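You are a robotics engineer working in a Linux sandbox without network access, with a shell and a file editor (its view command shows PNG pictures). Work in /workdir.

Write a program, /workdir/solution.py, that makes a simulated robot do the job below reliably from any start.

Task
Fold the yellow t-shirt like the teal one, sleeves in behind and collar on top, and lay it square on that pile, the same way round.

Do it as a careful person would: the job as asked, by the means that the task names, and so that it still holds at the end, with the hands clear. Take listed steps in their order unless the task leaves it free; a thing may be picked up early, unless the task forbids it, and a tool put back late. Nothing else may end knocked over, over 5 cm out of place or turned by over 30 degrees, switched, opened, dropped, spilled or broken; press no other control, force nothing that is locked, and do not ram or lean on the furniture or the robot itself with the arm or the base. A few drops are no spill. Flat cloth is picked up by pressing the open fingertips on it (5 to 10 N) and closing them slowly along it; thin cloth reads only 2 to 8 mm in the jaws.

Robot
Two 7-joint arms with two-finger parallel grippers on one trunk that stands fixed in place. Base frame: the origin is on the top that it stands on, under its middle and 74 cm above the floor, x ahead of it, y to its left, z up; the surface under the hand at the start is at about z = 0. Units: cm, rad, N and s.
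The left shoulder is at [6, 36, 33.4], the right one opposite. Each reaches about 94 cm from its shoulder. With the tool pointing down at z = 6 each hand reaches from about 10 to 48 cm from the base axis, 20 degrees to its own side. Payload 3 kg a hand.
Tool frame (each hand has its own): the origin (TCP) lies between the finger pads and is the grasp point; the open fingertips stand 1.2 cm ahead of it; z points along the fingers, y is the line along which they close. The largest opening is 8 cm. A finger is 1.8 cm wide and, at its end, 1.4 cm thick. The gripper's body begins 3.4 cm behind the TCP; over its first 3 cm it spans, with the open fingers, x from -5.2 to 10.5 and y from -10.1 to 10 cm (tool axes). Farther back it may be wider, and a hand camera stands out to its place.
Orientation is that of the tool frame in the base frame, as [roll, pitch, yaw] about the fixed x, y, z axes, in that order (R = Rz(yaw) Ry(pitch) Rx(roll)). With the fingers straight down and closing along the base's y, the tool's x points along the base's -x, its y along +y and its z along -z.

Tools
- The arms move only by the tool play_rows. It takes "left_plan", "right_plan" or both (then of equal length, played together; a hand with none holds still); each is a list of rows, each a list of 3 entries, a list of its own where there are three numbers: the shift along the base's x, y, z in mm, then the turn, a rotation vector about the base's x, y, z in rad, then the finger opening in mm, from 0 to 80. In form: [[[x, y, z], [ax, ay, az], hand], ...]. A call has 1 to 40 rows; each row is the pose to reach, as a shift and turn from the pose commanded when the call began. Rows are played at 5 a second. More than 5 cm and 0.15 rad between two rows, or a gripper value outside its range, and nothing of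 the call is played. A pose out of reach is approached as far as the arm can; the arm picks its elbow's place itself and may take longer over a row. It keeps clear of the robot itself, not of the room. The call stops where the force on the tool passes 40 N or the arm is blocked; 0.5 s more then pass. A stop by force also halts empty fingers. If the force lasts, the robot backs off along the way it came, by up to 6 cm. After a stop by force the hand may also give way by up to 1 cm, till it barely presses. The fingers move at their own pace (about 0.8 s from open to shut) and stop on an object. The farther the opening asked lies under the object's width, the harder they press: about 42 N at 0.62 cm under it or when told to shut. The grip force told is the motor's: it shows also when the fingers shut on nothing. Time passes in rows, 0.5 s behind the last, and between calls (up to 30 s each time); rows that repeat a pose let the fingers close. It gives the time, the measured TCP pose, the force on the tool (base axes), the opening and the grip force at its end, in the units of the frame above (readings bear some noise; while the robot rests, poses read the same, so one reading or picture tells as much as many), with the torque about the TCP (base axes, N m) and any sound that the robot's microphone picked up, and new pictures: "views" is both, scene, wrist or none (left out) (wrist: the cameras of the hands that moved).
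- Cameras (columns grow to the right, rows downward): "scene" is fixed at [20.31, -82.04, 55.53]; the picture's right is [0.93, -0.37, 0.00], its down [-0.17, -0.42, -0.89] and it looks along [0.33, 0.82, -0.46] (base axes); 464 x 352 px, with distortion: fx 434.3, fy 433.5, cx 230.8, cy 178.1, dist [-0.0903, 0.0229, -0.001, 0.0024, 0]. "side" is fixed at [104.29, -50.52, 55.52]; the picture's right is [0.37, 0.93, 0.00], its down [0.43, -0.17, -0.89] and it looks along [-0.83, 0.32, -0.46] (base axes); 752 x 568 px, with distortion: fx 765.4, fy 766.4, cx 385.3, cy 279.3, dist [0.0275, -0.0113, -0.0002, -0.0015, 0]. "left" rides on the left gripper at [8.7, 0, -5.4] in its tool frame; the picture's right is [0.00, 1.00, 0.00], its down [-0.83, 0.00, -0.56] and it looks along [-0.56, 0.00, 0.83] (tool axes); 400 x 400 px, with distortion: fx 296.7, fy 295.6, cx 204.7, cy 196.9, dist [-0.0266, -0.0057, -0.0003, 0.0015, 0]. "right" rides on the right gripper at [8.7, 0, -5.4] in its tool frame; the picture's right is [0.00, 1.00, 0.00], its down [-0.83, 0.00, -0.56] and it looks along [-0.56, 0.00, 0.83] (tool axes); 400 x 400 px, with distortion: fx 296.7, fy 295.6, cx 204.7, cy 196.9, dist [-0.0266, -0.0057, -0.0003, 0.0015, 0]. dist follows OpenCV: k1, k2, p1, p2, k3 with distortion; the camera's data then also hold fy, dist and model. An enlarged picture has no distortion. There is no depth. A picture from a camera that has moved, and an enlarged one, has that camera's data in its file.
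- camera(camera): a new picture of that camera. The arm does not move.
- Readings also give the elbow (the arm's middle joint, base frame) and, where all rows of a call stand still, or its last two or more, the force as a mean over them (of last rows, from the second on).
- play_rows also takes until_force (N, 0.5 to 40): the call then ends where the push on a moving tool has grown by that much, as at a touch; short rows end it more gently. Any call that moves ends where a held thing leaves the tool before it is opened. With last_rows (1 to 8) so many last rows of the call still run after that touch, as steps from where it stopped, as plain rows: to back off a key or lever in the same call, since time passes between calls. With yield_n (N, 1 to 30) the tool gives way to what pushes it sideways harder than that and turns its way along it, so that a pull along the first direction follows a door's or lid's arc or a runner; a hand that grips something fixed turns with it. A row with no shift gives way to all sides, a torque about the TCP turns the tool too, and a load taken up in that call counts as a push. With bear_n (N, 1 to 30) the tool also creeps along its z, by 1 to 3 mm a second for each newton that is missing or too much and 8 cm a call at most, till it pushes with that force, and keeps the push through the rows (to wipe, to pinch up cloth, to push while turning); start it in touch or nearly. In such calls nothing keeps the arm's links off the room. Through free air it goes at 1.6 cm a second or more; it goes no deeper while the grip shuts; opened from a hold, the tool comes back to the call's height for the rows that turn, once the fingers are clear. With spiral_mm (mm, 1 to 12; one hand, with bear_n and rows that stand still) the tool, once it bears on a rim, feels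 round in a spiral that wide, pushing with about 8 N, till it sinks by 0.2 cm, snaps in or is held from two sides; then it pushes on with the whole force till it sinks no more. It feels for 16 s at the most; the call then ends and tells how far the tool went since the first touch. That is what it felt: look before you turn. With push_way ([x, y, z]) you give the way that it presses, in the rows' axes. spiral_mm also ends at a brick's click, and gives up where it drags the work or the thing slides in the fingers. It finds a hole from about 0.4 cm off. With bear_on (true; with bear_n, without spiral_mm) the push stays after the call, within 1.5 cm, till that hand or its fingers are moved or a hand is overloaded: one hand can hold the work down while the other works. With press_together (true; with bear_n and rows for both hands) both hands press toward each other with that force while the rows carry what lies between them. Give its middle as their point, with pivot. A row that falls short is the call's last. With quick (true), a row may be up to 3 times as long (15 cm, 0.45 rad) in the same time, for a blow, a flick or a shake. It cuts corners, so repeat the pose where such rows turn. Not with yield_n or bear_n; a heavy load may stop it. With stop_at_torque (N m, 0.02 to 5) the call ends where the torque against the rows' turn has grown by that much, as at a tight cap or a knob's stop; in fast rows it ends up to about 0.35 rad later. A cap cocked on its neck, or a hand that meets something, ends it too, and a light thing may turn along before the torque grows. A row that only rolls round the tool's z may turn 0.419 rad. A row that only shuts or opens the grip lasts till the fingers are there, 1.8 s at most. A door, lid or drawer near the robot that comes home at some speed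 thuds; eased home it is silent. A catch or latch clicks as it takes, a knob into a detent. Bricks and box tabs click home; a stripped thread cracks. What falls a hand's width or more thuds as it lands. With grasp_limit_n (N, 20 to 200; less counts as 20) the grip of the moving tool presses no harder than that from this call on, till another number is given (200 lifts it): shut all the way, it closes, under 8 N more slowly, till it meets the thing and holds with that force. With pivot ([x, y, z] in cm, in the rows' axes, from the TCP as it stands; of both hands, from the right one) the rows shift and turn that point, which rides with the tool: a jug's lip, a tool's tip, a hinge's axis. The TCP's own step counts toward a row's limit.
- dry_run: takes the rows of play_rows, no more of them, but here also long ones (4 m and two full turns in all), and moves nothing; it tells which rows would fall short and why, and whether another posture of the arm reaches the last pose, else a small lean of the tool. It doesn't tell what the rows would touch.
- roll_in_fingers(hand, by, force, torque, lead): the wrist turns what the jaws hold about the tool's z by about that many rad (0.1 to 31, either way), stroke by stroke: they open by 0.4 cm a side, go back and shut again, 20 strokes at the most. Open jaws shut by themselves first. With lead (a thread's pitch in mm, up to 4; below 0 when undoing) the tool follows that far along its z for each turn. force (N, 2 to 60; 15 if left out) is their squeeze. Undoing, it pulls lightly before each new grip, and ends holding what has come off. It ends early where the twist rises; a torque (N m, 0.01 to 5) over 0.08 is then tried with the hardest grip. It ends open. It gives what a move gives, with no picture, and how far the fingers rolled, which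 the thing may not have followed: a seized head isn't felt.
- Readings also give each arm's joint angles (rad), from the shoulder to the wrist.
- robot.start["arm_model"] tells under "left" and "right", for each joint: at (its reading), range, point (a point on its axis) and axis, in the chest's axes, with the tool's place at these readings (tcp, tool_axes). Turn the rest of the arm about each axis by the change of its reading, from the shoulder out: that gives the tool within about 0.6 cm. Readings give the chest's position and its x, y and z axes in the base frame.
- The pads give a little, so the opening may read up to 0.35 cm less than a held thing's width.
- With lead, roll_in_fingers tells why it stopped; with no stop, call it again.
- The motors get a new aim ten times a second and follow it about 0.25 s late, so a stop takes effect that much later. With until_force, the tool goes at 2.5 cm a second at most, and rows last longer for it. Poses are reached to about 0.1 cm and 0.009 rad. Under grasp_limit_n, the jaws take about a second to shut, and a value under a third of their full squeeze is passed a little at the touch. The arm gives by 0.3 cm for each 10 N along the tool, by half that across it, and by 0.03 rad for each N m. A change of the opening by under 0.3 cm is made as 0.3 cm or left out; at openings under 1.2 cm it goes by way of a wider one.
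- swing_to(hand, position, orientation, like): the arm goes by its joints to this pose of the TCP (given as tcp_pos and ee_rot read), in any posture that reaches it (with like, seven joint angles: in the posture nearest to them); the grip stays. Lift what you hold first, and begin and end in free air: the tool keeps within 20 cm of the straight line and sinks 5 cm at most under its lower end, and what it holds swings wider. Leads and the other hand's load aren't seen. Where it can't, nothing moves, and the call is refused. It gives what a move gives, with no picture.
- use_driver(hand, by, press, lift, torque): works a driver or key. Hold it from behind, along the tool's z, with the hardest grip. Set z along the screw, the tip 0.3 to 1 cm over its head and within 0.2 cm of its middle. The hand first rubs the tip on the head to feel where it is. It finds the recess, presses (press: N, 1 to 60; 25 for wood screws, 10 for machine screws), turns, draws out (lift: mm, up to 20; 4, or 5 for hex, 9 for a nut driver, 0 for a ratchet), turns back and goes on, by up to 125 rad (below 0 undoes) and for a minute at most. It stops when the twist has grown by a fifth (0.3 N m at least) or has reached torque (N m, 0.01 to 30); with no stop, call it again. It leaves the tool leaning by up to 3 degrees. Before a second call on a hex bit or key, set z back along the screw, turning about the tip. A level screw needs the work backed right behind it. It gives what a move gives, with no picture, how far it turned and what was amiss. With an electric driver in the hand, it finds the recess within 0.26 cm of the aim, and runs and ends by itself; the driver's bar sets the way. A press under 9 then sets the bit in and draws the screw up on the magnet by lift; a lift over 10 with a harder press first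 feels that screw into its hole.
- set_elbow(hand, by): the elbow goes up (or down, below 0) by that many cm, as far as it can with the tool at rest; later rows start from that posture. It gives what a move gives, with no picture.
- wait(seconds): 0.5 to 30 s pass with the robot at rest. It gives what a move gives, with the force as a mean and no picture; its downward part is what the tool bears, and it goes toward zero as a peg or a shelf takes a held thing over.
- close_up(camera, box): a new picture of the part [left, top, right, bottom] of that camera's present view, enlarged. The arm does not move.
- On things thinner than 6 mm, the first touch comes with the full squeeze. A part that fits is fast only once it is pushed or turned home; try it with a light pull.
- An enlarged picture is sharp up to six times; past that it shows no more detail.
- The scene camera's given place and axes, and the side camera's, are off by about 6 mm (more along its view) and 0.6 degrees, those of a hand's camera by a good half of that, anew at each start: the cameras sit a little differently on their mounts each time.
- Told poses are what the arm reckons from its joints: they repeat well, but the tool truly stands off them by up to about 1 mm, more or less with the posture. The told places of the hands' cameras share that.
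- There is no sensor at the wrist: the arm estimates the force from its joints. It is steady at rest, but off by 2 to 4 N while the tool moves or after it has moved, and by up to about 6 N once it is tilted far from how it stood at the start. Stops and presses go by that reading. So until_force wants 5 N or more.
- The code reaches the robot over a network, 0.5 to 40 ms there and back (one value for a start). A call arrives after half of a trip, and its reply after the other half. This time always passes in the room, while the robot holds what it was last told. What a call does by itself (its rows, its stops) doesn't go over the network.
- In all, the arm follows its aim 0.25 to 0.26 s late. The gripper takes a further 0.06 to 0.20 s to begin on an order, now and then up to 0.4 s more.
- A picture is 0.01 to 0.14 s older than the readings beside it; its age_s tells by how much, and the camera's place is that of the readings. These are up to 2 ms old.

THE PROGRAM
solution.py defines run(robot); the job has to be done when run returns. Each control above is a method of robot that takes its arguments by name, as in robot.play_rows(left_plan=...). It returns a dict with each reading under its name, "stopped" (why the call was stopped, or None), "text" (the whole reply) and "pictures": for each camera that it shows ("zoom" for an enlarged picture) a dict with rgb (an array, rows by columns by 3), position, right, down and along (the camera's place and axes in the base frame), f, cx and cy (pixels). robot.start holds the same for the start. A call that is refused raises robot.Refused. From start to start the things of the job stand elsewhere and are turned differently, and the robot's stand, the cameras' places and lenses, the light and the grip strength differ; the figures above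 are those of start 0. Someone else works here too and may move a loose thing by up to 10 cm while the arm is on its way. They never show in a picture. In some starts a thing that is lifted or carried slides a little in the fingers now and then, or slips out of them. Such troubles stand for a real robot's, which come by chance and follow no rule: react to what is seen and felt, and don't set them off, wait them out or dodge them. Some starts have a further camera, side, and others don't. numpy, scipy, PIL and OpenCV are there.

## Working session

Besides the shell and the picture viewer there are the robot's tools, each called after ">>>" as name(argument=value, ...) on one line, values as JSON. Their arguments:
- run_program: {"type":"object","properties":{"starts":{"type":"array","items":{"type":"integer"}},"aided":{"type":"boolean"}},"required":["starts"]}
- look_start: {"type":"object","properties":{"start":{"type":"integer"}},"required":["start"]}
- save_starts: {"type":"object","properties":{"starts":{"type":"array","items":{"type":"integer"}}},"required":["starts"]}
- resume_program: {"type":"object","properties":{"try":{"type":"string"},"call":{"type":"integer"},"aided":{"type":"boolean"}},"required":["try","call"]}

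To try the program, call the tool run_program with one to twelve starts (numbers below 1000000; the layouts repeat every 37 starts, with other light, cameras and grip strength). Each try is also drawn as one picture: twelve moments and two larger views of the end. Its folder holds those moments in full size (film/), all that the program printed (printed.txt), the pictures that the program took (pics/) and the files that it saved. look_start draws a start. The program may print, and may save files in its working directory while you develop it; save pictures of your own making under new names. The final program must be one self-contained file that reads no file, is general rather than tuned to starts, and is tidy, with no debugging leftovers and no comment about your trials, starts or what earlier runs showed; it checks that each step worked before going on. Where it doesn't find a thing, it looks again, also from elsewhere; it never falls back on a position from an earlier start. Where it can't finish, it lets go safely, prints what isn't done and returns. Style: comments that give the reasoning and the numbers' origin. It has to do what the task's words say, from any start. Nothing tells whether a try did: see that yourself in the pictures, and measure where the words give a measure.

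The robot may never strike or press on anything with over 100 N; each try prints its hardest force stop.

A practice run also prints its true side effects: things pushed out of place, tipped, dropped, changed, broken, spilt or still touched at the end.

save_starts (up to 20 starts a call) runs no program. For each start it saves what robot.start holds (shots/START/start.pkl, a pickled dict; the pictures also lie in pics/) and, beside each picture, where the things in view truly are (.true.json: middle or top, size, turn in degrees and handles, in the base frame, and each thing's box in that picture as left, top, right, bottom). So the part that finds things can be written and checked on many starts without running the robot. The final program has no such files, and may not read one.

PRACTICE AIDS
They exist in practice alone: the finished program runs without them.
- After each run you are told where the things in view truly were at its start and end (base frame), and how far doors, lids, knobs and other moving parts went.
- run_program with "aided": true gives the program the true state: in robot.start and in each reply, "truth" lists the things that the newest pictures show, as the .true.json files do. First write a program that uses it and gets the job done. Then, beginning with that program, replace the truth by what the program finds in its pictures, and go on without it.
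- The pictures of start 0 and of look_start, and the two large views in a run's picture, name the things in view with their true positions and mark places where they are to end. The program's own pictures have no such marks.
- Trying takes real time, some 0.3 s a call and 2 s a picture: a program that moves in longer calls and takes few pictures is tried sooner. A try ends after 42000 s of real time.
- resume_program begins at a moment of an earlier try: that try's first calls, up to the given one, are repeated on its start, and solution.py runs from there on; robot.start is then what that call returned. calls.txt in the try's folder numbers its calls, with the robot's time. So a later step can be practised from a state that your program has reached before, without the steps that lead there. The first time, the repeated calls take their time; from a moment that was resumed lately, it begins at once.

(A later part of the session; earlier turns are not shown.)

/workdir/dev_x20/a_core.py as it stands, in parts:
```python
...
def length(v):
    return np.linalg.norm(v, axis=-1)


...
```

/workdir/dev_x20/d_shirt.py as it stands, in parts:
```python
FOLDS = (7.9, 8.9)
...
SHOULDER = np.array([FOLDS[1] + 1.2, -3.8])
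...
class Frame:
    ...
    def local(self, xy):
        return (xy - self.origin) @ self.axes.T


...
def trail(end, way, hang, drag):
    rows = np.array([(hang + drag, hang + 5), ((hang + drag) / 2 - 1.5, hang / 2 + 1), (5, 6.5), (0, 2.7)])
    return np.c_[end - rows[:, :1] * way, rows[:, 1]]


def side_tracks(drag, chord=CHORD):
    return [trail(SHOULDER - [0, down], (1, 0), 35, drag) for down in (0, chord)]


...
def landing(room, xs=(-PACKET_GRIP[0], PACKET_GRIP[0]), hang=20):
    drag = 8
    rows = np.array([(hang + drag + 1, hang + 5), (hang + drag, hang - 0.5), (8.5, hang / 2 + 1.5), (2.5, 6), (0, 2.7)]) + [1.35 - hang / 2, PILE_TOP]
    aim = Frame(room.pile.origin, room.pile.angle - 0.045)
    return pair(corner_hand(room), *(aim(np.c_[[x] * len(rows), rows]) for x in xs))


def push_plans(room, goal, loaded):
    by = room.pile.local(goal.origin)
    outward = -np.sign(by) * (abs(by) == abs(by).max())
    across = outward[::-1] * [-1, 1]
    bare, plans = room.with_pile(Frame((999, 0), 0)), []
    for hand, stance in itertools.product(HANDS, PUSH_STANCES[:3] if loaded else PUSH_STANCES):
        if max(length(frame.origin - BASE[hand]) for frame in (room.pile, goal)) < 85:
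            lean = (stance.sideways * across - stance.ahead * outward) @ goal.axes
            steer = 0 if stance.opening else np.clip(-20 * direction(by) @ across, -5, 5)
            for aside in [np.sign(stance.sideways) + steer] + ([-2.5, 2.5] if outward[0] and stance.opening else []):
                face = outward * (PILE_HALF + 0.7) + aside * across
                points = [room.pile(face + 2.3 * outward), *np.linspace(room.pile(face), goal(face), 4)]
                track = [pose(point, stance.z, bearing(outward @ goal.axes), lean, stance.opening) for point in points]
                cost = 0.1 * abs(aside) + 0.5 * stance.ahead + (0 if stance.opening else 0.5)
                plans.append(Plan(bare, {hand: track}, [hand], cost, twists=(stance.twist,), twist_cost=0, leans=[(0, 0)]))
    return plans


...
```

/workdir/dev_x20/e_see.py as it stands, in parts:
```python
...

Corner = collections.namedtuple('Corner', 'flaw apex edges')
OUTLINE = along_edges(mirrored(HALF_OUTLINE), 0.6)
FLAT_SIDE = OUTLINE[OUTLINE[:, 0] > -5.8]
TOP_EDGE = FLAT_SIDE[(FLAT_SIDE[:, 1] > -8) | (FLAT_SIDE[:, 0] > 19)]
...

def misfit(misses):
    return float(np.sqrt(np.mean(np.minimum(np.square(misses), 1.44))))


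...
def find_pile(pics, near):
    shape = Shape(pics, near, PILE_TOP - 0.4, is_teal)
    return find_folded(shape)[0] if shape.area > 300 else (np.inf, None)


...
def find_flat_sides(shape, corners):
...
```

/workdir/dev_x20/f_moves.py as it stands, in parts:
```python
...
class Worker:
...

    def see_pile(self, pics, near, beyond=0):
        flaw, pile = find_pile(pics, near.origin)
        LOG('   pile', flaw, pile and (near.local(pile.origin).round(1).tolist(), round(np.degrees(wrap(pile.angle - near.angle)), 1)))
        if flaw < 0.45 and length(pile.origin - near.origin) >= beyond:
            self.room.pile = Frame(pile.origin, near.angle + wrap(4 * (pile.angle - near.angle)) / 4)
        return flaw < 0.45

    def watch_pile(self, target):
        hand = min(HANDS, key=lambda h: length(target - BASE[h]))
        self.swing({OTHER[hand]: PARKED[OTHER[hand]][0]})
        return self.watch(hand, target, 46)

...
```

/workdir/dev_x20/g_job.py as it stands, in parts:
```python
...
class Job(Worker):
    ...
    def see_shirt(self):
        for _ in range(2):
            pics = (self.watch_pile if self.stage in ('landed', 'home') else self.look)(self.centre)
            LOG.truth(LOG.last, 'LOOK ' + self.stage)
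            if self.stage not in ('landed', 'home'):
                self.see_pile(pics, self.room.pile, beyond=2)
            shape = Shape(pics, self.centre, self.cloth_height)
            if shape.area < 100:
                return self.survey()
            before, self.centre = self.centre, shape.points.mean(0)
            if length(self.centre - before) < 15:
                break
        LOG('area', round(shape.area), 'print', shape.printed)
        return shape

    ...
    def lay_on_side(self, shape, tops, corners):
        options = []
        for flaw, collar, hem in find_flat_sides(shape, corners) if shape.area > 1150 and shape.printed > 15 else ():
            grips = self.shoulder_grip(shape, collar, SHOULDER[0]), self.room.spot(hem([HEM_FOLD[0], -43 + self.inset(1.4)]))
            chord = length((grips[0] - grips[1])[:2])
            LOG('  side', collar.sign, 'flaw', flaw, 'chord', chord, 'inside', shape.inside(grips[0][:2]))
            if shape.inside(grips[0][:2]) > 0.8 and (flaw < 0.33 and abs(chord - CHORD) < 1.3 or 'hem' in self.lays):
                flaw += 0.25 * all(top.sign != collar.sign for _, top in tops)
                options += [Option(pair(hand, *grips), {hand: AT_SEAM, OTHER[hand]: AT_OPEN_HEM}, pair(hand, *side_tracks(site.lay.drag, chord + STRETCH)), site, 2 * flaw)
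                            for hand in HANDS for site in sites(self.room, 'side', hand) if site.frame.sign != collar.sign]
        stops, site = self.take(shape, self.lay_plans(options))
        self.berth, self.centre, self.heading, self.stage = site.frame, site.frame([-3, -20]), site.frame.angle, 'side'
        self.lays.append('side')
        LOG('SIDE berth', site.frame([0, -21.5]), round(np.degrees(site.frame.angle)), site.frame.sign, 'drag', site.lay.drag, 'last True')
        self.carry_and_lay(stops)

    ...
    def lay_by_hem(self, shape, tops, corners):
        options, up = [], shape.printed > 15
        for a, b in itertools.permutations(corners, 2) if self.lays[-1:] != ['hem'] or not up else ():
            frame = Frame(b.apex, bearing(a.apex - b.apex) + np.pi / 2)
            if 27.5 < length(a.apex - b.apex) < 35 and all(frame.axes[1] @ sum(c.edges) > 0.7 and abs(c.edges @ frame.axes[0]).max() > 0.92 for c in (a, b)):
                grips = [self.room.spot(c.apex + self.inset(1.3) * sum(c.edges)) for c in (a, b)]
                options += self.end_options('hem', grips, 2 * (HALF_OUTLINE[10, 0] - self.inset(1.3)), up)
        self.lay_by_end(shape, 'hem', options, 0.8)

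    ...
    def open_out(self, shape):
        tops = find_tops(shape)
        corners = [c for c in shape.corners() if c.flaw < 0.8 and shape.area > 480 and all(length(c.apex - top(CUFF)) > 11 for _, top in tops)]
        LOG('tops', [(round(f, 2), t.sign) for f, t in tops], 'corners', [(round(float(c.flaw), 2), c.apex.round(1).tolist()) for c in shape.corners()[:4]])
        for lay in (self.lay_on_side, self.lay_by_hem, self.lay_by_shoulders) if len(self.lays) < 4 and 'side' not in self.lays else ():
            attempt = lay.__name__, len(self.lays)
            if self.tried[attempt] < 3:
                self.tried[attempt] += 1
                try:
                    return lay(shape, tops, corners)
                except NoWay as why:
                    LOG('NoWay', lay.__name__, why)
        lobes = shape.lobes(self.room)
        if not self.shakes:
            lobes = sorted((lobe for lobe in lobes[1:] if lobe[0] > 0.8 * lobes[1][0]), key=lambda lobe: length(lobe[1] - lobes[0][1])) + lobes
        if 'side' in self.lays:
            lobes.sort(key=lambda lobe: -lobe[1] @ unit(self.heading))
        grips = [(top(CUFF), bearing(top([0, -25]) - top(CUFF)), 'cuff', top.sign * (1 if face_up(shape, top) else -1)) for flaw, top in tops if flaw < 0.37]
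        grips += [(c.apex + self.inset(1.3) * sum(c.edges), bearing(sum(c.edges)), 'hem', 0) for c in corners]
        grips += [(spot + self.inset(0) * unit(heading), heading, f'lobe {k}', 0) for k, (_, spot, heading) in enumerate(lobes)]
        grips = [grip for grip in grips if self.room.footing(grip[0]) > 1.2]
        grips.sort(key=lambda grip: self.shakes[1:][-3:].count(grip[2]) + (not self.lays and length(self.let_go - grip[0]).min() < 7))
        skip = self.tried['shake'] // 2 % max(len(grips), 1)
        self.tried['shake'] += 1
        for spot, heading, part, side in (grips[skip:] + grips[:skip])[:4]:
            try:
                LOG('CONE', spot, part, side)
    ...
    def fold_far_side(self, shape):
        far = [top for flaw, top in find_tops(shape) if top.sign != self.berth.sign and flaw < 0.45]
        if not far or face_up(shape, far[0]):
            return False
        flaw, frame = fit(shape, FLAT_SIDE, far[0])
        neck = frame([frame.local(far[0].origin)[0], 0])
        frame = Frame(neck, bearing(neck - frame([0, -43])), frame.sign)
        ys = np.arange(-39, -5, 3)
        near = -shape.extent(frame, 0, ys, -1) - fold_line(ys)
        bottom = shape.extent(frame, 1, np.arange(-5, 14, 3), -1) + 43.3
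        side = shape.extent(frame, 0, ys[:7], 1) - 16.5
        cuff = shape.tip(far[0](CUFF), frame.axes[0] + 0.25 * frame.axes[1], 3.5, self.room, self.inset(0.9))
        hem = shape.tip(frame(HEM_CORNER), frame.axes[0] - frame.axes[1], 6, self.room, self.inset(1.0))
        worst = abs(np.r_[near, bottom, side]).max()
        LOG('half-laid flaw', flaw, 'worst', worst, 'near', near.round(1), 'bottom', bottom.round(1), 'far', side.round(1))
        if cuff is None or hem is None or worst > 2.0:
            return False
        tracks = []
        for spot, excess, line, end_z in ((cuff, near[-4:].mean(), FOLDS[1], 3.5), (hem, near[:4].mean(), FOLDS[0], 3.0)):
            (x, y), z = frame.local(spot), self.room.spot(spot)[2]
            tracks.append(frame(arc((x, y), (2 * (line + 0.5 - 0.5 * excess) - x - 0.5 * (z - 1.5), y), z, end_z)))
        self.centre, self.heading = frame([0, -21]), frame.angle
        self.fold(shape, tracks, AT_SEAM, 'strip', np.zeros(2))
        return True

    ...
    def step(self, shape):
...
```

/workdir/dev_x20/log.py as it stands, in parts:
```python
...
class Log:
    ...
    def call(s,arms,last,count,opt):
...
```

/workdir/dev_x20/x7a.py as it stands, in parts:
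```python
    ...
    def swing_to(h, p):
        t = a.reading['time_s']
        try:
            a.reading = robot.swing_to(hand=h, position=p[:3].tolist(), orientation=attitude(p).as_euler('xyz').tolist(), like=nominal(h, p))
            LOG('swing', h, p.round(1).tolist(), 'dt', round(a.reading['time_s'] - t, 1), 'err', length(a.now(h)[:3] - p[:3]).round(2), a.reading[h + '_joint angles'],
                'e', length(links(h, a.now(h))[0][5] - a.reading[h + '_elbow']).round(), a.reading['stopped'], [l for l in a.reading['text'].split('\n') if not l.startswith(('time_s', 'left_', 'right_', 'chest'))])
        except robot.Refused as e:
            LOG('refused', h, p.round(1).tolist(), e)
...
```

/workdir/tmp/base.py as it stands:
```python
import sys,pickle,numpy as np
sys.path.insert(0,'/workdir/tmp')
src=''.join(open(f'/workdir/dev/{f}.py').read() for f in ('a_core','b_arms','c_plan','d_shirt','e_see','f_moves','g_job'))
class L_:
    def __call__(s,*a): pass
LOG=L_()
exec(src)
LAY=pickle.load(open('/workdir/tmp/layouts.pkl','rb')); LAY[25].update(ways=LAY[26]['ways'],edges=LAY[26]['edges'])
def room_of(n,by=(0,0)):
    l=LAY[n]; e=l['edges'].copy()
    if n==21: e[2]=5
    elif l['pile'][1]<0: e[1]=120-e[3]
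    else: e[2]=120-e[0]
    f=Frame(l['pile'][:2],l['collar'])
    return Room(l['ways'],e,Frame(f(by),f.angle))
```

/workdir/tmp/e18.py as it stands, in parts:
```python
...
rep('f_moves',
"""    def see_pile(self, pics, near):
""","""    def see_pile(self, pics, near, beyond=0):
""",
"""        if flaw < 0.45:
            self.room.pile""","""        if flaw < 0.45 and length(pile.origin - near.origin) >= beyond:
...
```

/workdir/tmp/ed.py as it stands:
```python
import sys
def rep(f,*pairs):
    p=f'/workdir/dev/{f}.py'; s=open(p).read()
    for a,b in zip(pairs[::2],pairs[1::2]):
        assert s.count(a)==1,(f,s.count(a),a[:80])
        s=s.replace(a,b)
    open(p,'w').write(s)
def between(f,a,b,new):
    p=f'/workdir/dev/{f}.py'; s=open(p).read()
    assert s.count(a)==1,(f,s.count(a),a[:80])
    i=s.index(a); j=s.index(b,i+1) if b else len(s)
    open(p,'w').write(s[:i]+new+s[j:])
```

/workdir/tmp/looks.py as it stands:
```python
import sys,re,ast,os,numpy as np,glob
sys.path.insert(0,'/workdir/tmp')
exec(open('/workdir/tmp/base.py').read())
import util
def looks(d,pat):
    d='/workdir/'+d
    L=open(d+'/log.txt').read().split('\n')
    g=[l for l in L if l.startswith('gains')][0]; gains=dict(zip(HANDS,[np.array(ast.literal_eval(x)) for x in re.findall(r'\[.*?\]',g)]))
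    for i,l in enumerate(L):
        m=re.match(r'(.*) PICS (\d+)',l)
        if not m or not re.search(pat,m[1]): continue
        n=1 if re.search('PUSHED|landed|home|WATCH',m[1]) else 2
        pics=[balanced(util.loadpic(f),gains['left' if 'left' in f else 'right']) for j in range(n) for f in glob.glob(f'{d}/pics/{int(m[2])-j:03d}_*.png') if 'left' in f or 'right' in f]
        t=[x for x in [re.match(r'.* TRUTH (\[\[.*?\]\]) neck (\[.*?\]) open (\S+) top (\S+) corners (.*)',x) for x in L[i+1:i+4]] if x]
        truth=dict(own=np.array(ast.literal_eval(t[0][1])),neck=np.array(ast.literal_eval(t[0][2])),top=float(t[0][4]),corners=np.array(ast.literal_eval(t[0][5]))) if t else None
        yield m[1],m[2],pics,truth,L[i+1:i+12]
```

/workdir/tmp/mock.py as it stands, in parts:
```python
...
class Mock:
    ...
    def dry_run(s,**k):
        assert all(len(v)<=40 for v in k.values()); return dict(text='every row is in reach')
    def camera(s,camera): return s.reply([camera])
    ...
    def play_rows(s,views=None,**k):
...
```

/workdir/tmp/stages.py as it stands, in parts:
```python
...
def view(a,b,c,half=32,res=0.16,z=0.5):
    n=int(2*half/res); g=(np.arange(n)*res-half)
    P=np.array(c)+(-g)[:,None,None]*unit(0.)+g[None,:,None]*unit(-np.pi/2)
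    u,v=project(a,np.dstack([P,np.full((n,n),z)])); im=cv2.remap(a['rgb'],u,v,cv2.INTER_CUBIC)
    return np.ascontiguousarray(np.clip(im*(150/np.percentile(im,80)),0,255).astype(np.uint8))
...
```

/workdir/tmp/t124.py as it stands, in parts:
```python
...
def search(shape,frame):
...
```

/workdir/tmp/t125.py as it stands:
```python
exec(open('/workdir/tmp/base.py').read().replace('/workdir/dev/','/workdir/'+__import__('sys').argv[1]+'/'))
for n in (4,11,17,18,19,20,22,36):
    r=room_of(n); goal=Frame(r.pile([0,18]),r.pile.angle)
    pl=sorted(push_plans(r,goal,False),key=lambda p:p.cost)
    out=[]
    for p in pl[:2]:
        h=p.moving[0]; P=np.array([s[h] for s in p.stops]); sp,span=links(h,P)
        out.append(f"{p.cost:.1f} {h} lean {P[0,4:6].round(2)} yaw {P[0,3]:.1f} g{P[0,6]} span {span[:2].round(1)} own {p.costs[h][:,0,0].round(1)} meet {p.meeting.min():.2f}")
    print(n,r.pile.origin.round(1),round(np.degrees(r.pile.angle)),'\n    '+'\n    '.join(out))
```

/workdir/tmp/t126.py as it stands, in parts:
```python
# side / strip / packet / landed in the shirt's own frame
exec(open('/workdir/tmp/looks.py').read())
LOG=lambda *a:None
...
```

```bash
cd /workdir && cat > tmp/e21.py <<'E'
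import sys; sys.path.insert(0,'/workdir/tmp')
from ed import *
rep('g_job',
"""            if 27.5 < length(a.apex - b.apex) < 35 and all(frame.axes[1] @ sum(c.edges) > 0.7 and abs(c.edges @ frame.axes[0]).max() > 0.92 for c in (a, b)):
""",
"""            in_line = all(frame.axes[1] @ sum(c.edges) > 0.7 and abs(c.edges @ frame.axes[0]).max() > 0.982 for c in (a, b))
            if in_line and 27.5 < length(a.apex - b.apex) < 33.5 and min(a.flaw, b.flaw) < CLEAN_CORNER:
""",
"find_flat_sides(shape, corners) if","find_flat_sides(shape, clean(corners)) if",
"if c.flaw < 0.8 and shape.area > 480","if c.flaw < 1.5 * CLEAN_CORNER and shape.area > 480",
"'hem', 0) for c in corners]","'hem', 0) for c in clean(corners)]",
"for spot, excess, line, end_z in ((cuff, near[-4:].mean(), FOLDS[1], 3.5), (hem, near[:4].mean(), FOLDS[0], 3.0)):",
"for spot, excess, line, end_z in ((cuff, near[-4:].mean(), FOLDS[1] + 1.1, 3.5), (hem, near[:4].mean(), FOLDS[0] + 0.7, 3.0)):",
"(2 * (line + 0.5 - 0.5 * excess) - x","(2 * (line - 0.25 * excess) - x",
"""            if self.stage not in ('landed', 'home'):
                self.see_pile(pics, self.room.pile, beyond=2)
""",
"""            if self.stage not in ('landed', 'home'):
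                self.follow_pile(pics)
""")
rep('e_see',
"""Corner = collections.namedtuple('Corner', 'flaw apex edges')
""","""Corner = collections.namedtuple('Corner', 'flaw apex edges')
CLEAN_CORNER = 0.8
""",
"""def misfit(misses):""","""def clean(corners):
    return [corner for corner in corners if corner.flaw < CLEAN_CORNER]


def misfit(misses):""")
rep('f_moves',
"def see_pile(self, pics, near, beyond=0):","def see_pile(self, pics, near):",
"if flaw < 0.45 and length(pile.origin - near.origin) >= beyond:","if flaw < 0.45:",
"""    def watch_pile(self, target):""",
"""    def follow_pile(self, pics):
        known = self.room.pile
        flaw, pile = find_pile(pics, known.origin)
        if flaw < 0.45 and length(pile.origin - known.origin) > 2:
            LOG('PILE MOVED?', flaw, known.local(pile.origin))
            self.see_pile(self.watch_pile(pile.origin), known)

    def watch_pile(self, target):""")
rep('d_shirt',
"room.pile.angle - 0.045","room.pile.angle - 0.03",
"""    return [trail(SHOULDER - [0, down], (1, 0), 35, drag) for down in (0, chord)]""",
"""    aim = Frame((-0.8, 1.5), np.pi / 2 - 0.07)
    return [aim(trail(SHOULDER - [0, down], (1, 0), 35, drag)) for down in (0, chord)]""",
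"""            for aside in [np.sign(stance.sideways) + steer] + ([-2.5, 2.5] if outward[0] and stance.opening else []):
""",
"""            asides = {np.sign(stance.sideways) + steer: 0}
            asides.update({-2.5: 0, 2.5: 0} if outward[0] and stance.opening else {-1.5 * np.sign(stance.sideways): 16} if stance.sideways else {})
            for aside, last_resort in asides.items():
""",
"cost = 0.1 * abs(aside) + 0.5 * stance.ahead","cost = last_resort + 0.1 * abs(aside) + 0.5 * stance.ahead")
E
python tmp/e21.py && sed -i 's/for p in pl\[:2\]/for p in pl[:3]/' tmp/t125.py && python tmp/t125.py dev 2>&1 | cut -c1-150 | head -20; python tmp/t126.py runs/032_start{337,344,352,369,348,360,335,338,346} 2>&1 | cut -c1-200 | head -50
```

```text
4 [ 26.1 -46.5] 46 
    3.1 right lean [0.11 0.52] yaw -2.3 g0.0 span [25.9 24.8] own [0.9 0.5 1.  2.5 3. ] meet 0.00
    17.9 right lean [0.11 0.52] yaw -2.3 g0.0 span [27.8 26.8] own [0.9 0.4 0.5 0.7 1.2] meet 0.00
    81.0 right lean [0.31 0.32] yaw -2.3 g80.0 span [22.3 21.1] own [  1.1   3.   43.8 117.3  56.2] meet 0.00
11 [ 25.7 -44.3] 44 
    14.7 right lean [0.13 0.51] yaw -2.4 g0.0 span [23.3 22.2] own [ 1.1  1.2  9.  19.4 11.1] meet 0.00
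    19.0 right lean [0.13 0.51] yaw -2.4 g0.0 span [25.2 24.2] own [0.9 0.5 1.1 2.1 2.8] meet 0.00
    472.0 right lean [0.32 0.31] yaw -2.4 g80.0 span [19.8 18.8] own [ 15.6  55.9 501.5 664.2 159.6] meet 0.00
17 [ 25.7 -44.5] 48 
    7.8 right lean [0.09 0.52] yaw -2.3 g0.0 span [24.5 23.4] own [0.9 0.6 3.1 9.5 7.8] meet 0.00
    18.3 right lean [0.09 0.52] yaw -2.3 g0.0 span [26.5 25.4] own [0.9 0.5 0.6 1.2 1.9] meet 0.00
    286.4 right lean [0.3  0.33] yaw -2.3 g80.0 span [21.1 19.9] own [  3.7  13.5 186.9 416.7 157.5] meet 0.00
18 [ 25.7 -44. ] 47 
    12.0 right lean [0.1  0.52] yaw -2.3 g0.0 span [23.8 22.7] own [ 1.   0.9  5.9 15.6 10.5] meet 0.00
    18.7 right lean [0.1  0.52] yaw -2.3 g0.0 span [25.8 24.7] own [0.9 0.5 0.9 1.7 2.4] meet 0.00
    416.4 right lean [0.31 0.33] yaw -2.3 g80.0 span [20.4 19.3] own [  8.   30.1 345.  599.7 180.3] meet 0.00
19 [ 27.  -46.5] 45 
    2.7 right lean [0.12 0.52] yaw -2.4 g0.0 span [25.8 24.7] own [0.9 0.5 0.9 1.8 2.4] meet 0.00
    17.9 right lean [0.12 0.52] yaw -2.4 g0.0 span [27.8 26.8] own [0.9 0.4 0.5 0.7 1.3] meet 0.00
    50.4 right lean [0.32 0.32] yaw -2.4 g80.0 span [22.1 21.1] own [ 1.3  3.3 35.9 72.2 28. ] meet 0.00
```

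```bash
cd /workdir && python - <<'E'
import sys; sys.path.insert(0,'/workdir/tmp')
from ed import *
rep('g_job',"FOLDS[1] + 1.1, 3.5","FOLDS[1] + 1.3, 3.5","FOLDS[0] + 0.7, 3.0","FOLDS[0] + 0.8, 3.0","line - 0.25 * excess","line - 0.2 * excess")
E
rm -rf dev_x21 && cp -r dev dev_x21
cat > dev/a_core.py <<'E'
"""Fold the yellow t-shirt like the teal one and lay it square on that pile.

Two-finger grippers cannot smooth cloth, but cloth that hangs from a taut edge smooths itself. So nearly every
step is a lay: pinch two points, lift the shirt clear, and draw it down onto the table along a slope.

  open    Lift the heap by one tip, pinch the tip that trails, and lay the shirt out wide between them. Then lay
          it by its hem corners or by its shoulders until it is face up with one side flat.
  side    Pinch the two ends of that side's fold line and lay the shirt face down: the side ends up on its back.
  strip   Fold the other side and its sleeve onto the back.
  packet  Fold the hem up to the shoulders.
  landed  Lift the packet by its fold and lay it on the pile, which turns it over: collar on top, sleeves behind.
  home    If the pile was slid aside, to clear the table or to bring it within reach of both hands, slide it back.

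The hand cameras measure the shirt after every step. A step that went wrong is repeated, or the shirt is opened
again. Units are cm, rad, N and s in the base frame. Costs are plain numbers: below 1 is easy, above 5 is doubtful.
"""
import collections
import itertools
import re

import cv2
import numpy as np
from scipy import ndimage, optimize
from scipy.spatial.transform import Rotation

HANDS = ('left', 'right')
OTHER = {'left': 'right', 'right': 'left'}
SIDE = {'left': 1, 'right': -1}
# From the robot's data: the shoulders' places, and the hand camera's place and tilt (atan(0.56 / 0.83)) on the tool.
BASE = {'left': np.array([6.0, 36.0]), 'right': np.array([6.0, -36.0])}
CAMERA_AT = np.array([8.7, 0.0, -5.4])
CAMERA_SLANT = 0.594
# Red : green : blue of the table top in neutral light; it serves as the grey card.
TABLE_TINT = np.array([0.78, 1, 0.78])


def unit(angle):
    return np.stack([np.cos(angle), np.sin(angle)], -1)


def bearing(v):
    return np.arctan2(v[..., 1], v[..., 0])


def wrap(angle):
    return (angle + np.pi) % (2 * np.pi) - np.pi


def length(v):
    return np.linalg.norm(v, axis=-1)


def direction(v):
    return v / (length(v)[..., None] + 1e-9)


# ---------------------------------------------------------------------------------------------------------------------
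# Pictures
# ---------------------------------------------------------------------------------------------------------------------

def project(pic, points):
    """Pixel column and row of points, by OpenCV's lens model; -99 for points behind or far beside the view."""
    d = points - np.asarray(pic['position'])
    depth = d @ np.asarray(pic['along'])
    ahead = depth > 1
    depth = np.where(ahead, depth, 1)
    x, y = d @ np.asarray(pic['right']) / depth, d @ np.asarray(pic['down']) / depth
    r2 = x * x + y * y
    k1, k2, p1, p2, k3 = pic.get('dist', np.zeros(5))
    radial = 1 + r2 * (k1 + r2 * (k2 + r2 * k3))
    u = pic['f'] * (x * radial + 2 * p1 * x * y + p2 * (r2 + 2 * x * x)) + pic['cx']
    v = pic.get('fy', pic['f']) * (y * radial + p1 * (r2 + 2 * y * y) + 2 * p2 * x * y) + pic['cy']
    good = ahead & (r2 < 1.5)  # The picture's corner is at about 0.9; far beyond it the polynomial folds back.
    return np.where(good, u, -99).astype(np.float32), np.where(good, v, -99).astype(np.float32)


def hsv(rgb):
    """Hue in degrees, saturation and value from 0 to 1, with the grain blurred away."""
    return cv2.split(cv2.cvtColor(cv2.GaussianBlur(rgb, (0, 0), 0.8).astype(np.float32) / 255, cv2.COLOR_RGB2HSV))


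# Hue and saturation hardly change in shadow, so the tests rest on them. The bands lie round the things' own hues
# (yellow 47, table 120, teal 182 degrees) and leave room for what remains of a camera's colour cast.
def is_yellow(rgb):
    h, s, v = hsv(rgb)
    return (h > 33) & (h < 66) & (s > 0.48) & (v > 0.08)


def is_teal(rgb):
    h, s, v = hsv(rgb)
    return (h > 164) & (h < 200) & (s > 0.33) & (v > 0.12)


def is_table(rgb):
    h, s, v = hsv(rgb)
    return (h > 62) & (h < 152) & (s > 0.1) & (s < 0.5) & (v > 0.1)


def balanced(pic, gains):
    return dict(pic, rgb=(pic['rgb'] * gains).round().astype(np.uint8))


def colour_gains(pic, table_points):
    """Channel gains that undo the colour cast: first from points known to be table, then from all that looks like it."""
    u, v = project(pic, table_points)
    seen = (np.minimum(u, v) > 0) & (u < pic['rgb'].shape[1]) & (v < pic['rgb'].shape[0])
    samples, gains = pic['rgb'][v[seen].astype(int), u[seen].astype(int)], np.ones(3)
    for _ in range(2):
        if len(samples) > 40:
            gains = TABLE_TINT / np.median((samples + 1.0) / (samples[:, 1:2] + 1.0), axis=0)
            gains /= gains.max()
        samples = pic['rgb'][is_table(balanced(pic, gains)['rgb'])]
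    return gains


class Grid:
    """A square map of the table. There is no depth, so pictures are read onto it at a known height."""

    def __init__(self, centre, half, step):
        self.step = step
        self.origin = np.asarray(centre[:2], float) - half
        self.n = int(2 * half / step)
        self.xy = self.origin + step * np.moveaxis(np.indices((self.n, self.n)), 0, -1)

    def sample(self, pic, image, z, outside=0):
        u, v = project(pic, np.dstack([self.xy, np.full((self.n, self.n), z)]))
        return cv2.remap(image.astype(np.float32), u, v, cv2.INTER_LINEAR, borderValue=outside)

    def read(self, field, xy):
        index = np.moveaxis((xy - self.origin) / self.step, -1, 0)
        return ndimage.map_coordinates(field, index.reshape(2, -1), order=1, mode='nearest').reshape(xy.shape[:-1])


def largest(mask):
    labels, count = ndimage.label(mask)
    if not count:
        return mask
    return labels == 1 + np.argmax(np.bincount(labels.ravel())[1:])


def find_table(pics):
    """The table's four outward directions, and the distance of its edge from the origin along each.

    Table and cloth vote for a cell, the brown floor against it, and anything else (the robot may hide the table)
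    mildly against it. The table is the rectangle with the most votes.
    """
    grid = Grid((25, 0), 95, 1.0)
    score = np.zeros((grid.n, grid.n))
    for pic in pics:
        rgb = pic['rgb']
        top = is_table(rgb) | is_yellow(rgb) | is_teal(rgb)
        h, s, v = hsv(rgb)
        vote = np.where(top, 1.0, np.where((s > 0.1) & (h < 45), -1.0, -0.3))
        score += grid.sample(pic, vote, 0.0)
    score = np.clip(score, -1, 1)
    seen = score != 0
    xy, score = grid.xy[seen], score[seen]
    best = (-np.inf,)
    for angle in np.radians(np.arange(0, 90)):
        ways = unit(angle + np.arange(4) * np.pi / 2)
        along = np.rint(xy @ ways.T).astype(int)
        edges = np.full(4, 30)
        for k in list(range(4)) * 3:  # Each edge in turn goes to its best place, given the other three.
            inside = (np.delete(along, k, 1) <= np.delete(edges, k)).all(1)
            gain = np.cumsum(np.bincount(along[inside, k].clip(0), score[inside]))
            edges[k] = np.argmax(gain)
        if gain.max() > best[0]:
            best = (gain.max(), ways, edges.astype(float))
    return best[1], best[2]
E
cat > dev/b_arms.py <<'E'


# ---------------------------------------------------------------------------------------------------------------------
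# Poses and motion
#
# A pose is [x, y, z, yaw, lean x, lean y, opening in mm]. Yaw is the bearing of the line across the fingers' closing
# line, away from the hand camera; it is not wrapped, so it also tells how far the wrist is wound. Lean is the way
# and the angle by which the fingers point off the vertical. A stop is a dict of poses by hand, with an optional speed.
# ---------------------------------------------------------------------------------------------------------------------

def pose(xy, z, yaw, lean=(0, 0), grip=0):
    return np.array([xy[0], xy[1], z, yaw, lean[0], lean[1], grip], float)


def changed(p, z=None, grip=None):
    p = np.array(p, float)
    p[2] = p[2] if z is None else z
    p[6] = p[6] if grip is None else grip
    return p


def attitude(p):
    tip = np.stack([p[..., 5], -p[..., 4], 0 * p[..., 4]], -1)
    return Rotation.from_rotvec(tip) * Rotation.from_euler('z', p[..., 3]) * Rotation.from_euler('y', np.pi)


def shifted(p, by):
    return p + np.pad(by, (0, 7 - len(by)))


def backed(p, by, grip=None):
    """The pose drawn back along the fingers."""
    return changed(shifted(p, attitude(p).apply([0, 0, -by])), grip=grip)


def middle_yaw(hand, xy):
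    """The yaw that puts the last joint in the middle of its range, which lies at -0.785 rad in arm_model."""
    return bearing(xy[..., :2] - BASE[hand]) - SIDE[hand] * 0.785


def camera_pose(at, target, yaw=None):
    """The pose that puts the hand camera at a place and aims it at a point of the table."""
    d = np.append(target, 0) - at
    yaw = bearing(d) if yaw is None else yaw
    p = pose(at, at[2], yaw, direction(d[:2]) * np.arctan2(length(d[:2]), -d[2]) - CAMERA_SLANT * unit(yaw), 80)
    return shifted(p, -attitude(p).apply(CAMERA_AT))


class Arms:
    """Turns poses and stops into the robot's calls, and keeps its latest reading."""

    def __init__(self, robot):
        self.robot = robot
        self.reading = robot.start
        self.grip = {h: 10 * min(self.width(h), 8.0) for h in HANDS}

    def width(self, hand):
        return self.reading[hand + '_width']

    def now(self, hand):
        place = np.array(self.reading[hand + '_tcp_pos'])
        turn = Rotation.from_euler('xyz', self.reading[hand + '_ee_rot'])
        z = turn.apply([0, 0, 1])
        lean = direction(z[:2]) * np.arctan2(length(z[:2]), -z[2])
        x = (Rotation.from_rotvec([-lean[1], lean[0], 0]) * turn).apply([-1, 0, 0])
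        middle = middle_yaw(hand, place)
        return pose(place, place[2], middle + wrap(bearing(x) - middle), lean, self.grip[hand])

    def steps(self, stops):
        """One pose a row through the stops, and the row at which each stop is reached.

        At 5 rows a second, 23 cm/s and 0.13 rad a row stay under the limits of 5 cm and 0.15 rad.
        """
        at = {h: self.now(h) for h in HANDS if any(h in stop for stop in stops)}
        steps, ends = [], []
        for stop in stops:
            goal = {h: stop.get(h, at[h]) for h in at}
            count = max(max(5 * length(goal[h][:3] - at[h][:3]) / stop.get('speed', 23),
                            length(goal[h][3:6] - at[h][3:6]) / 0.13) for h in at)
            for t in np.linspace(0, 1, 1 + max(1, int(np.ceil(count - 1e-6))))[1:]:
                steps.append({h: changed(at[h] + t * (goal[h] - at[h]), grip=goal[h][6]) for h in at})
            at = goal
            ends.append(len(steps) - 1)
        return steps, ends

    def plans(self, steps):
        """The steps as rows for play_rows; past half a turn the rotation vector goes on growing instead of flipping."""
        plans = {}
        for hand in steps[0]:
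            start, path = self.now(hand), np.array([step[hand] for step in steps])
            turns = (attitude(path) * attitude(start).inv()).as_rotvec()
            for before, turn in zip(turns, turns[1:]):
                other_way = turn - 2 * np.pi * direction(turn)
                if length(other_way - before) < length(turn - before):
                    turn[:] = other_way
            plans[hand + '_plan'] = [[(10 * (p - start)[:3]).tolist(), turn.tolist(), float(p[6])]
                                     for p, turn in zip(path, turns)]
        return plans

    def move(self, *stops, views='none', **options):
        """Go through the stops, 40 rows or 2.5 rad a call at most. False if the arms were stopped or fell short.

        A row that falls short ends its call. Hanging cloth forgives 3 cm, so up to three such misses are passed over.
        """
        steps, misses = self.steps(stops)[0], 0
        while steps:
            turned = [max(length(step[h][3:6] - steps[0][h][3:6]) for h in step) for step in steps[:40]]
            count = int(np.argmax(np.append(turned, 9) > 2.5))
            self.reading = self.robot.play_rows(**self.plans(steps[:count]),
                                                views=views if count == len(steps) else 'none', **options)
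            short = re.search(r'as far as the arm can: row (\d+)', self.reading['text'])
            done = int(short[1]) if short else count
            last, steps = steps[done - 1], steps[done:]
            self.grip.update({h: p[6] for h, p in last.items()})
            LOG.call(self, last, done, options)
            misses += bool(short)
            if self.reading['stopped'] or misses > 3:
                return False
            if short and max(length(self.now(h)[:3] - p[:3]) for h, p in last.items()) > 3:
                return False
            if short and steps:
                steps = self.steps(steps)[0]
        return True

    def first_miss(self, stops):
        """By dry_run: the hands that would fall short and the stop that they would be heading for, or None."""
        steps, ends = self.steps(stops)
        keep = np.union1d(ends, np.linspace(0, len(steps) - 1, 40 - len(stops)).round().astype(int))
        try:
            text = self.robot.dry_run(**self.plans([steps[i] for i in keep]))['text']
        except self.robot.Refused:
            LOG('   refused')
            return list(steps[0]), len(stops) - 1
        misses = sorted((int(row), hand) for hand, row in re.findall(r'(left|right) hand would fall short: row (\d+)', text))
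        if not misses:
            return None
        row, hand = misses[0]
        LOG('   dry', hand, 'stop', int(np.searchsorted(ends, keep[row - 1])), 'of', len(stops), steps[keep[row - 1]][hand][:6].round(1), re.findall(r'\(row \d+: ([^;]*; [^;]*)', text)[:1])
        return [hand], int(np.searchsorted(ends, keep[row - 1]))

    def swing(self, hand, p):
        """Go by the joints, into the elbow-up posture that the plans reckon with. False if the arm did not get there."""
        if length(p[:3] - self.now(hand)[:3]) < 0.5 and length(p[3:6] - self.now(hand)[3:6]) < 0.03:
            return True
        try:
            self.reading = self.robot.swing_to(hand=hand, position=p[:3].tolist(),
                                               orientation=attitude(p).as_euler('xyz').tolist(), like=posture(hand, p))
        except self.robot.Refused:
            LOG('   swing refused', hand, p[:6].round(1))
            return False
        LOG.call(self, {hand: p}, 'swing', '')
        return not self.reading['stopped']

    def picture(self, camera):
        return self.robot.camera(camera=camera)['pictures'][camera]
E
cat > dev/c_plan.py <<'E'


# ---------------------------------------------------------------------------------------------------------------------
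# Planning for two arms
#
# dry_run has the last word on a path but is too slow to search with. A model of the arms as chains of spheres rates
# thousands of choices at once, and dry_run checks the best.
# ---------------------------------------------------------------------------------------------------------------------

# The spheres' radii, in the order of links(): column (3), shoulder housing, upper arm (3), forearm (4), wrist housing,
# flange (2), gripper body (3), camera, fingers.
RADII = np.array([9, 8, 8, 7.5, 7, 6.5, 6.5, 6, 6, 7, 7, 5, 6, 5, 4, 5.3, 4, 3, 2.5], np.float32)
SHOULDER_JOINT, ELBOW, WRIST, FLANGE = 2, 6, 10, 12
# The arm picks its own elbow, which shifts the wrist, so that gets 1.5 cm more towards the other arm.
GIRTHS = RADII + 1.5 * np.isin(np.arange(len(RADII)), (WRIST - 1, WRIST, FLANGE)).astype(np.float32)
# The lower face of the gripper's body and the open fingertips in tool axes, from the robot's data.
BODY = np.array([(x, y, -3.4) for x in (-3.2, 3.2) for y in (-10, -5, 0, 5, 10)] + [(10.5, 0, -4)])
FINGERTIPS = np.array([(0, y, 1.2) for y in (-3.3, 0, 3.3)])
# Cloth leaves freedom in how a hand is held: a twist off the nominal yaw, kept through a whole step, and a lean at each
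# stop, as (along the yaw, away from the shoulder). A pinch leans only along the yaw, so that both fingertips touch.
TWISTS = (0, -0.5, 0.5, -1.0, 1.0, -1.57, 1.57)
PINCH_LEANS = ((0, 0), (0.12, 0), (0.22, 0), (0.32, 0), (0.42, 0), (-0.15, 0), (-0.3, 0), (-0.42, 0), (-0.55, 0))
AIR_LEANS = ((0, 0), (0, 0.3), (0, 0.55), (0, -0.3), (0, -0.55), (-0.3, 0), (0.25, 0), (0.42, 0), (0.25, -0.3))
# An idle hand waits high up on its own side, at one of three bearings.
PARKED = {h: np.array([pose(BASE[h] + 32 * unit(SIDE[h] * out), 42, SIDE[h] * (out - 0.8), grip=80)
                       for out in (0.3, 0.9, 1.4)]) for h in HANDS}
# The pile of folded shirts measures 18.9 x 22.9 x 4.2 cm.
PILE_HALF = np.array([9.45, 11.45])
PILE_TOP = 4.2


def tool_axes(p):
    return attitude(p.reshape(-1, 7)).as_matrix().reshape(*p.shape[:-1], 3, 3)


def links(hand, p):
    """The spheres' centres for poses with the elbow up, and the span from shoulder to wrist.

    The lengths are those between the joints of arm_model: shoulder height 33.4, upper arm 32.66, forearm 39.28,
    wrist to the last axis 8.8, and from there to the TCP 20.7.
    """
    x, y, z = np.moveaxis(tool_axes(p), -1, 0)
    tcp, shoulder = p[..., :3], np.append(BASE[hand], 33.4)
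    flange = tcp - 20.7 * z
    out = direction((flange - shoulder) * [1, 1, 0])
    wrist = flange - 8.8 * direction(out - z * (out * z).sum(-1, keepdims=True))
    span, way = length(wrist - shoulder)[..., None], direction(wrist - shoulder)
    along = (32.66 ** 2 - 39.28 ** 2 + span ** 2) / (2 * span)
    up = [0, 0, 1] * (way * out).sum(-1, keepdims=True) - out * way[..., 2:]
    elbow = shoulder + along * way + np.sqrt((32.66 ** 2 - along ** 2).clip(0)) * direction(up)
    leftward = np.cross([0, 0, 1], out)
    spheres = ([shoulder * [1, 1, t] + 0 * tcp for t in (0.25, 0.6, 1)] + [shoulder - 6.5 * SIDE[hand] * leftward]
               + [shoulder + t * (elbow - shoulder) for t in (0.33, 0.67, 1)]
               + [elbow + t * (wrist - elbow) for t in (0.25, 0.5, 0.75, 1)] + [wrist + 7.5 * leftward]
               + [flange, flange + 8 * z] + [tcp - 7 * z + t * y for t in (-6.5, 0, 6.5)] + [tcp - 6 * z + 8 * x, tcp - z])
    return np.stack(spheres, -2).astype(np.float32), span[..., 0]


def posture(hand, p):
    """Rough joint angles for a pose. The elbow's 8.25 cm offset bends the two links by 0.255 and 0.212 rad."""
    shoulder, elbow, wrist = links(hand, p)[0][[SHOULDER_JOINT, ELBOW, WRIST]]
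    out = bearing(wrist - shoulder)
    upper, fore = (np.arctan2(link[:2] @ unit(out), link[2]) for link in (elbow - shoulder, wrist - elbow))
    joints = [-SIDE[hand] * out, upper - 0.255, 0, fore - upper + 0.467, 0,
              np.pi - 0.212 - fore - p[4:6] @ unit(out), SIDE[hand] * (p[3] - out)]
    return [float(q) for q in joints]


def gaps(a, b, first=0):
    """The least gap between two arms' spheres, counting from the sphere `first` out to the fingers."""
    apart = length(a[..., first:, None, :] - b[..., None, first:, :])
    return (apart - GIRTHS[first:, None] - GIRTHS[first:]).min((-1, -2))


def worry(margin):
    """A margin in cm as a cost: 1 with none, 0.1 with 3 cm, and rising steeply where it is negative."""
    return np.exp(-np.maximum(margin, -8) / 1.2)


def off_box(frame, half, xy):
    """The distance from a rectangle, negative inside it."""
    beyond = abs(frame.local(xy[..., :2])) - half
    return length(beyond.clip(0)) + beyond.max(-1).clip(max=0)


class Room:
    """The table, the robot's feet and the pile, with the places that have been worked out for this pile."""

    def __init__(self, ways, edges, pile):
        self.ways, self.edges, self.pile = ways, edges, pile
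        self.docks, self.sites, self.pile_for_sites = [], {}, pile

    def with_pile(self, pile):
        return Room(self.ways, self.edges, pile)

    def inside_edge(self, xy):
        return (self.edges - xy @ self.ways.T).min(-1)

    def off_pile(self, xy):
        return off_box(self.pile, PILE_HALF, xy)

    def off_robot(self, xy):
        """The distance from the foot of the middle post (radius 5.5) and of the two arms (9)."""
        return np.minimum.reduce([length(xy) - 5.5] + [length(xy - BASE[h]) - 9 for h in HANDS])

    def free(self, xy):
        return np.minimum.reduce([self.inside_edge(xy), self.off_pile(xy), self.off_robot(xy)])

    def footing(self, xy):
        """The room for a pinch, which needs level ground: the table or the pile's top, but not the rim of either."""
        return np.minimum(abs(self.off_pile(xy)) - 0.5, np.minimum(self.inside_edge(xy) - 1, self.off_robot(xy)))

    def height(self, xy):
        """The ground under cloth, which slopes down from the pile's rim over about 2 cm."""
        return PILE_TOP * np.clip(0.75 - self.off_pile(xy) / 2, 0, 1)

    def spot(self, xy):
        """The TCP with the fingertips, 1.2 cm ahead of it, on cloth 0.3 cm thick."""
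        return np.append(xy, 1.5 + PILE_TOP * (self.off_pile(xy) < 0))

    def over_pile(self, track):
        """The track with its low points raised where they come within 5 cm of the pile."""
        lift = PILE_TOP * np.clip(2.5 - self.off_pile(track) / 2, 0, 1) * (track[:, 2] < 12)
        return track + np.outer(lift, [0, 0, 1])

    def headroom(self, poses):
        """How far the gripper's body stays off the table and the pile, and its fingertips off the pile's side."""
        axes = np.swapaxes(tool_axes(poses), -1, -2)
        body, tips = (poses[..., None, :3] + points @ axes for points in (BODY, FINGERTIPS))
        return np.minimum.reduce([body[..., 2].min(-1) - 0.5,
                                  np.maximum(body[..., 2] - PILE_TOP, self.off_pile(body) - 0.5).min(-1),
                                  np.maximum(tips[..., 2] - PILE_TOP + 1.5, self.off_pile(tips) - 0.8).min(-1)])

    def arm_cost(self, hand, poses):
        """The spheres of poses, and their cost for one arm on its own."""
        spheres, span = links(hand, poses)
        from_column = length(spheres[..., FLANGE:, None, :] - spheres[..., None, :3, :]) - RADII[FLANGE:, None] - RADII[:3]
        margins = [1.5 * (span - 22), 1.5 * (71.4 - span),  # The elbow fully bent, and straight.
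                   10 * (2.86 - abs(poses[..., 3] - middle_yaw(hand, poses))),  # The last joint's range.
                   (length(spheres[..., :2]) - RADII).min(-1) - 1.5,  # The middle post.
                   from_column.min((-1, -2)) + 0.5,
                   length(spheres[..., FLANGE, :] - np.append(BASE[OTHER[hand]], 33.4)) - 18,  # The other shoulder.
                   3 * self.headroom(poses)]
        return spheres, worry(np.array(margins)).sum(0)


def choices(hand, track, twists, first_leans, leans):
    """All poses for a track of (x, y, z, yaw), indexed by stop, twist and lean."""
    yaw = np.unwrap(track[:, 3])[:, None] + twists
    yaw -= 2 * np.pi * np.rint((yaw - middle_yaw(hand, track)[:, None]).mean(0) / (2 * np.pi))
    leans = np.array([first_leans] + [leans] * (len(track) - 1))[:, None]
    poses = np.zeros((*yaw.shape, leans.shape[2], 7))
    poses[..., :track.shape[1]] = track[:, None, None]
    poses[..., 3] = yaw[..., None]
    poses[..., 4:6] += unit(poses[..., 3]) * leans[..., :1] + direction(poses[..., :2] - BASE[hand]) * leans[..., 1:]
    # The fingertips, 1.2 cm ahead of the TCP, stay on the track; a forward lean may take them a little into the cloth.
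    poses[..., :2] += 1.2 * (unit(poses[..., 3]) * leans[..., :1].clip(0) - poses[..., 4:6])
    return poses


class Plan:
    """The best twists and leans for the hands' tracks, as `stops` and their `cost`. A hand without a track is parked.

    `pinching` names the hands that begin with a pinch, `cost` is a cost to add, and `note` rides along for the caller.
    """

    def __init__(self, room, tracks, pinching=HANDS, cost=0.0, note=None, twists=TWISTS[:5], twist_cost=0.15, leans=None):
        self.room, self.moving, self.pinching, self.extra, self.note = room, list(tracks), pinching, cost, note
        self.poses, self.costs, spheres = {}, {}, {}
        for h in HANDS:
            if h in tracks:
                air = leans or AIR_LEANS
                self.poses[h] = choices(h, np.asarray(tracks[h], float), twists,
                                        leans or (PINCH_LEANS if h in pinching else air), air)
                liking = twist_cost * np.abs(twists)[:, None] + 0.2 * length(self.poses[h][..., 4:6])
            else:
                self.poses[h], liking = PARKED[h][None, :, None], 0.02 * np.arange(3)[:, None]
            spheres[h], cost = room.arm_cost(h, self.poses[h])
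            if h in tracks and h in pinching:  # A pinch must also be open to approach, and holds best when upright.
                above = self.poses[h][0].copy()
                above[..., :3] -= 12 * tool_axes(above)[..., 2]
                cost[0] = np.maximum(cost[0], room.arm_cost(h, above)[1]) + 0.8 * length(above[..., 4:6])
            self.costs[h] = cost + liking
        # The cost of the arms meeting, for each stop and each pair of choices; a matrix product keeps it quick.
        a, b = (spheres[h].reshape(len(spheres[h]), -1, 3) for h in HANDS)
        apart = np.sqrt(abs((a * a).sum(-1)[:, :, None] + (b * b).sum(-1)[:, None] - 2 * a @ b.transpose(0, 2, 1)))
        apart = apart.reshape(-1, *spheres['left'].shape[1:4], *spheres['right'].shape[1:4])
        self.meeting = worry(((apart - GIRTHS[:, None, None, None]).min(3) - GIRTHS).min(-1))
        self.choose()

    def choose(self):
        """Pick the pair of twists by their mean and their worst stop, then the best leans stop by stop."""
        total = self.meeting + self.costs['left'][..., None, None] + self.costs['right'][:, None, None]
        each = total.min((2, 4))
        overall = (each.mean(0) + each.max(0)) / 2
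        twists = np.unravel_index(overall.argmin(), overall.shape)
        self.cost, self.stops = self.extra + overall.min(), []
        for k, table in enumerate(total[:, twists[0], :, twists[1]]):
            leans = np.unravel_index(table.argmin(), table.shape)
            self.stops.append({h: self.poses[h][k % len(self.poses[h]), twist, lean]
                               for h, twist, lean in zip(HANDS, twists, leans)})

    def shun(self, hand, poses, weights):
        """Make the poses round some that the arm cannot take dearer (one twist or lean step wide), and choose again."""
        for p, weight in zip(poses, weights):
            d = self.poses[hand] - p
            nearness = np.exp(-(length(d[..., :3]) / 3.5) ** 2 - (d[..., 3] / 0.5) ** 2 - (length(d[..., 4:6]) / 0.2) ** 2)
            self.costs[hand] += weight * nearness
        self.choose()


def reach_cost(points):
    """A much cheaper rating than Plan, from the two hands' places alone, to thin out a search."""
    cost = 0
    for hand in HANDS:
        xy, z, other = points[hand][..., :2], points[hand][..., 2], points[OTHER[hand]][..., :2]
        radius, way = length(xy - BASE[hand]), direction(xy - BASE[hand])
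        farthest = 11 + np.sqrt(72 ** 2 - (z - 12.7) ** 2)  # The straight arm, with the wrist's offset and a slight lean.
        cost = (cost + worry(radius - 20) + worry(farthest - radius)
                + worry(length(xy) - 14) + worry(length(xy - BASE[OTHER[hand]]) - 19))
        for thing, gap in ((other, 8), (np.zeros(2), 8)):  # The arm must pass the other hand and the post on its own side.
            aside = -SIDE[hand] * (way[..., 0] * (thing - xy)[..., 1] - way[..., 1] * (thing - xy)[..., 0])
            passed = ((thing - xy) * way).sum(-1) < 0
            cost = cost + worry(np.where(passed, aside, length(thing - xy)) / 2 - gap / 2).clip(max=8)
    return cost
E
```

```text
(no output)
```

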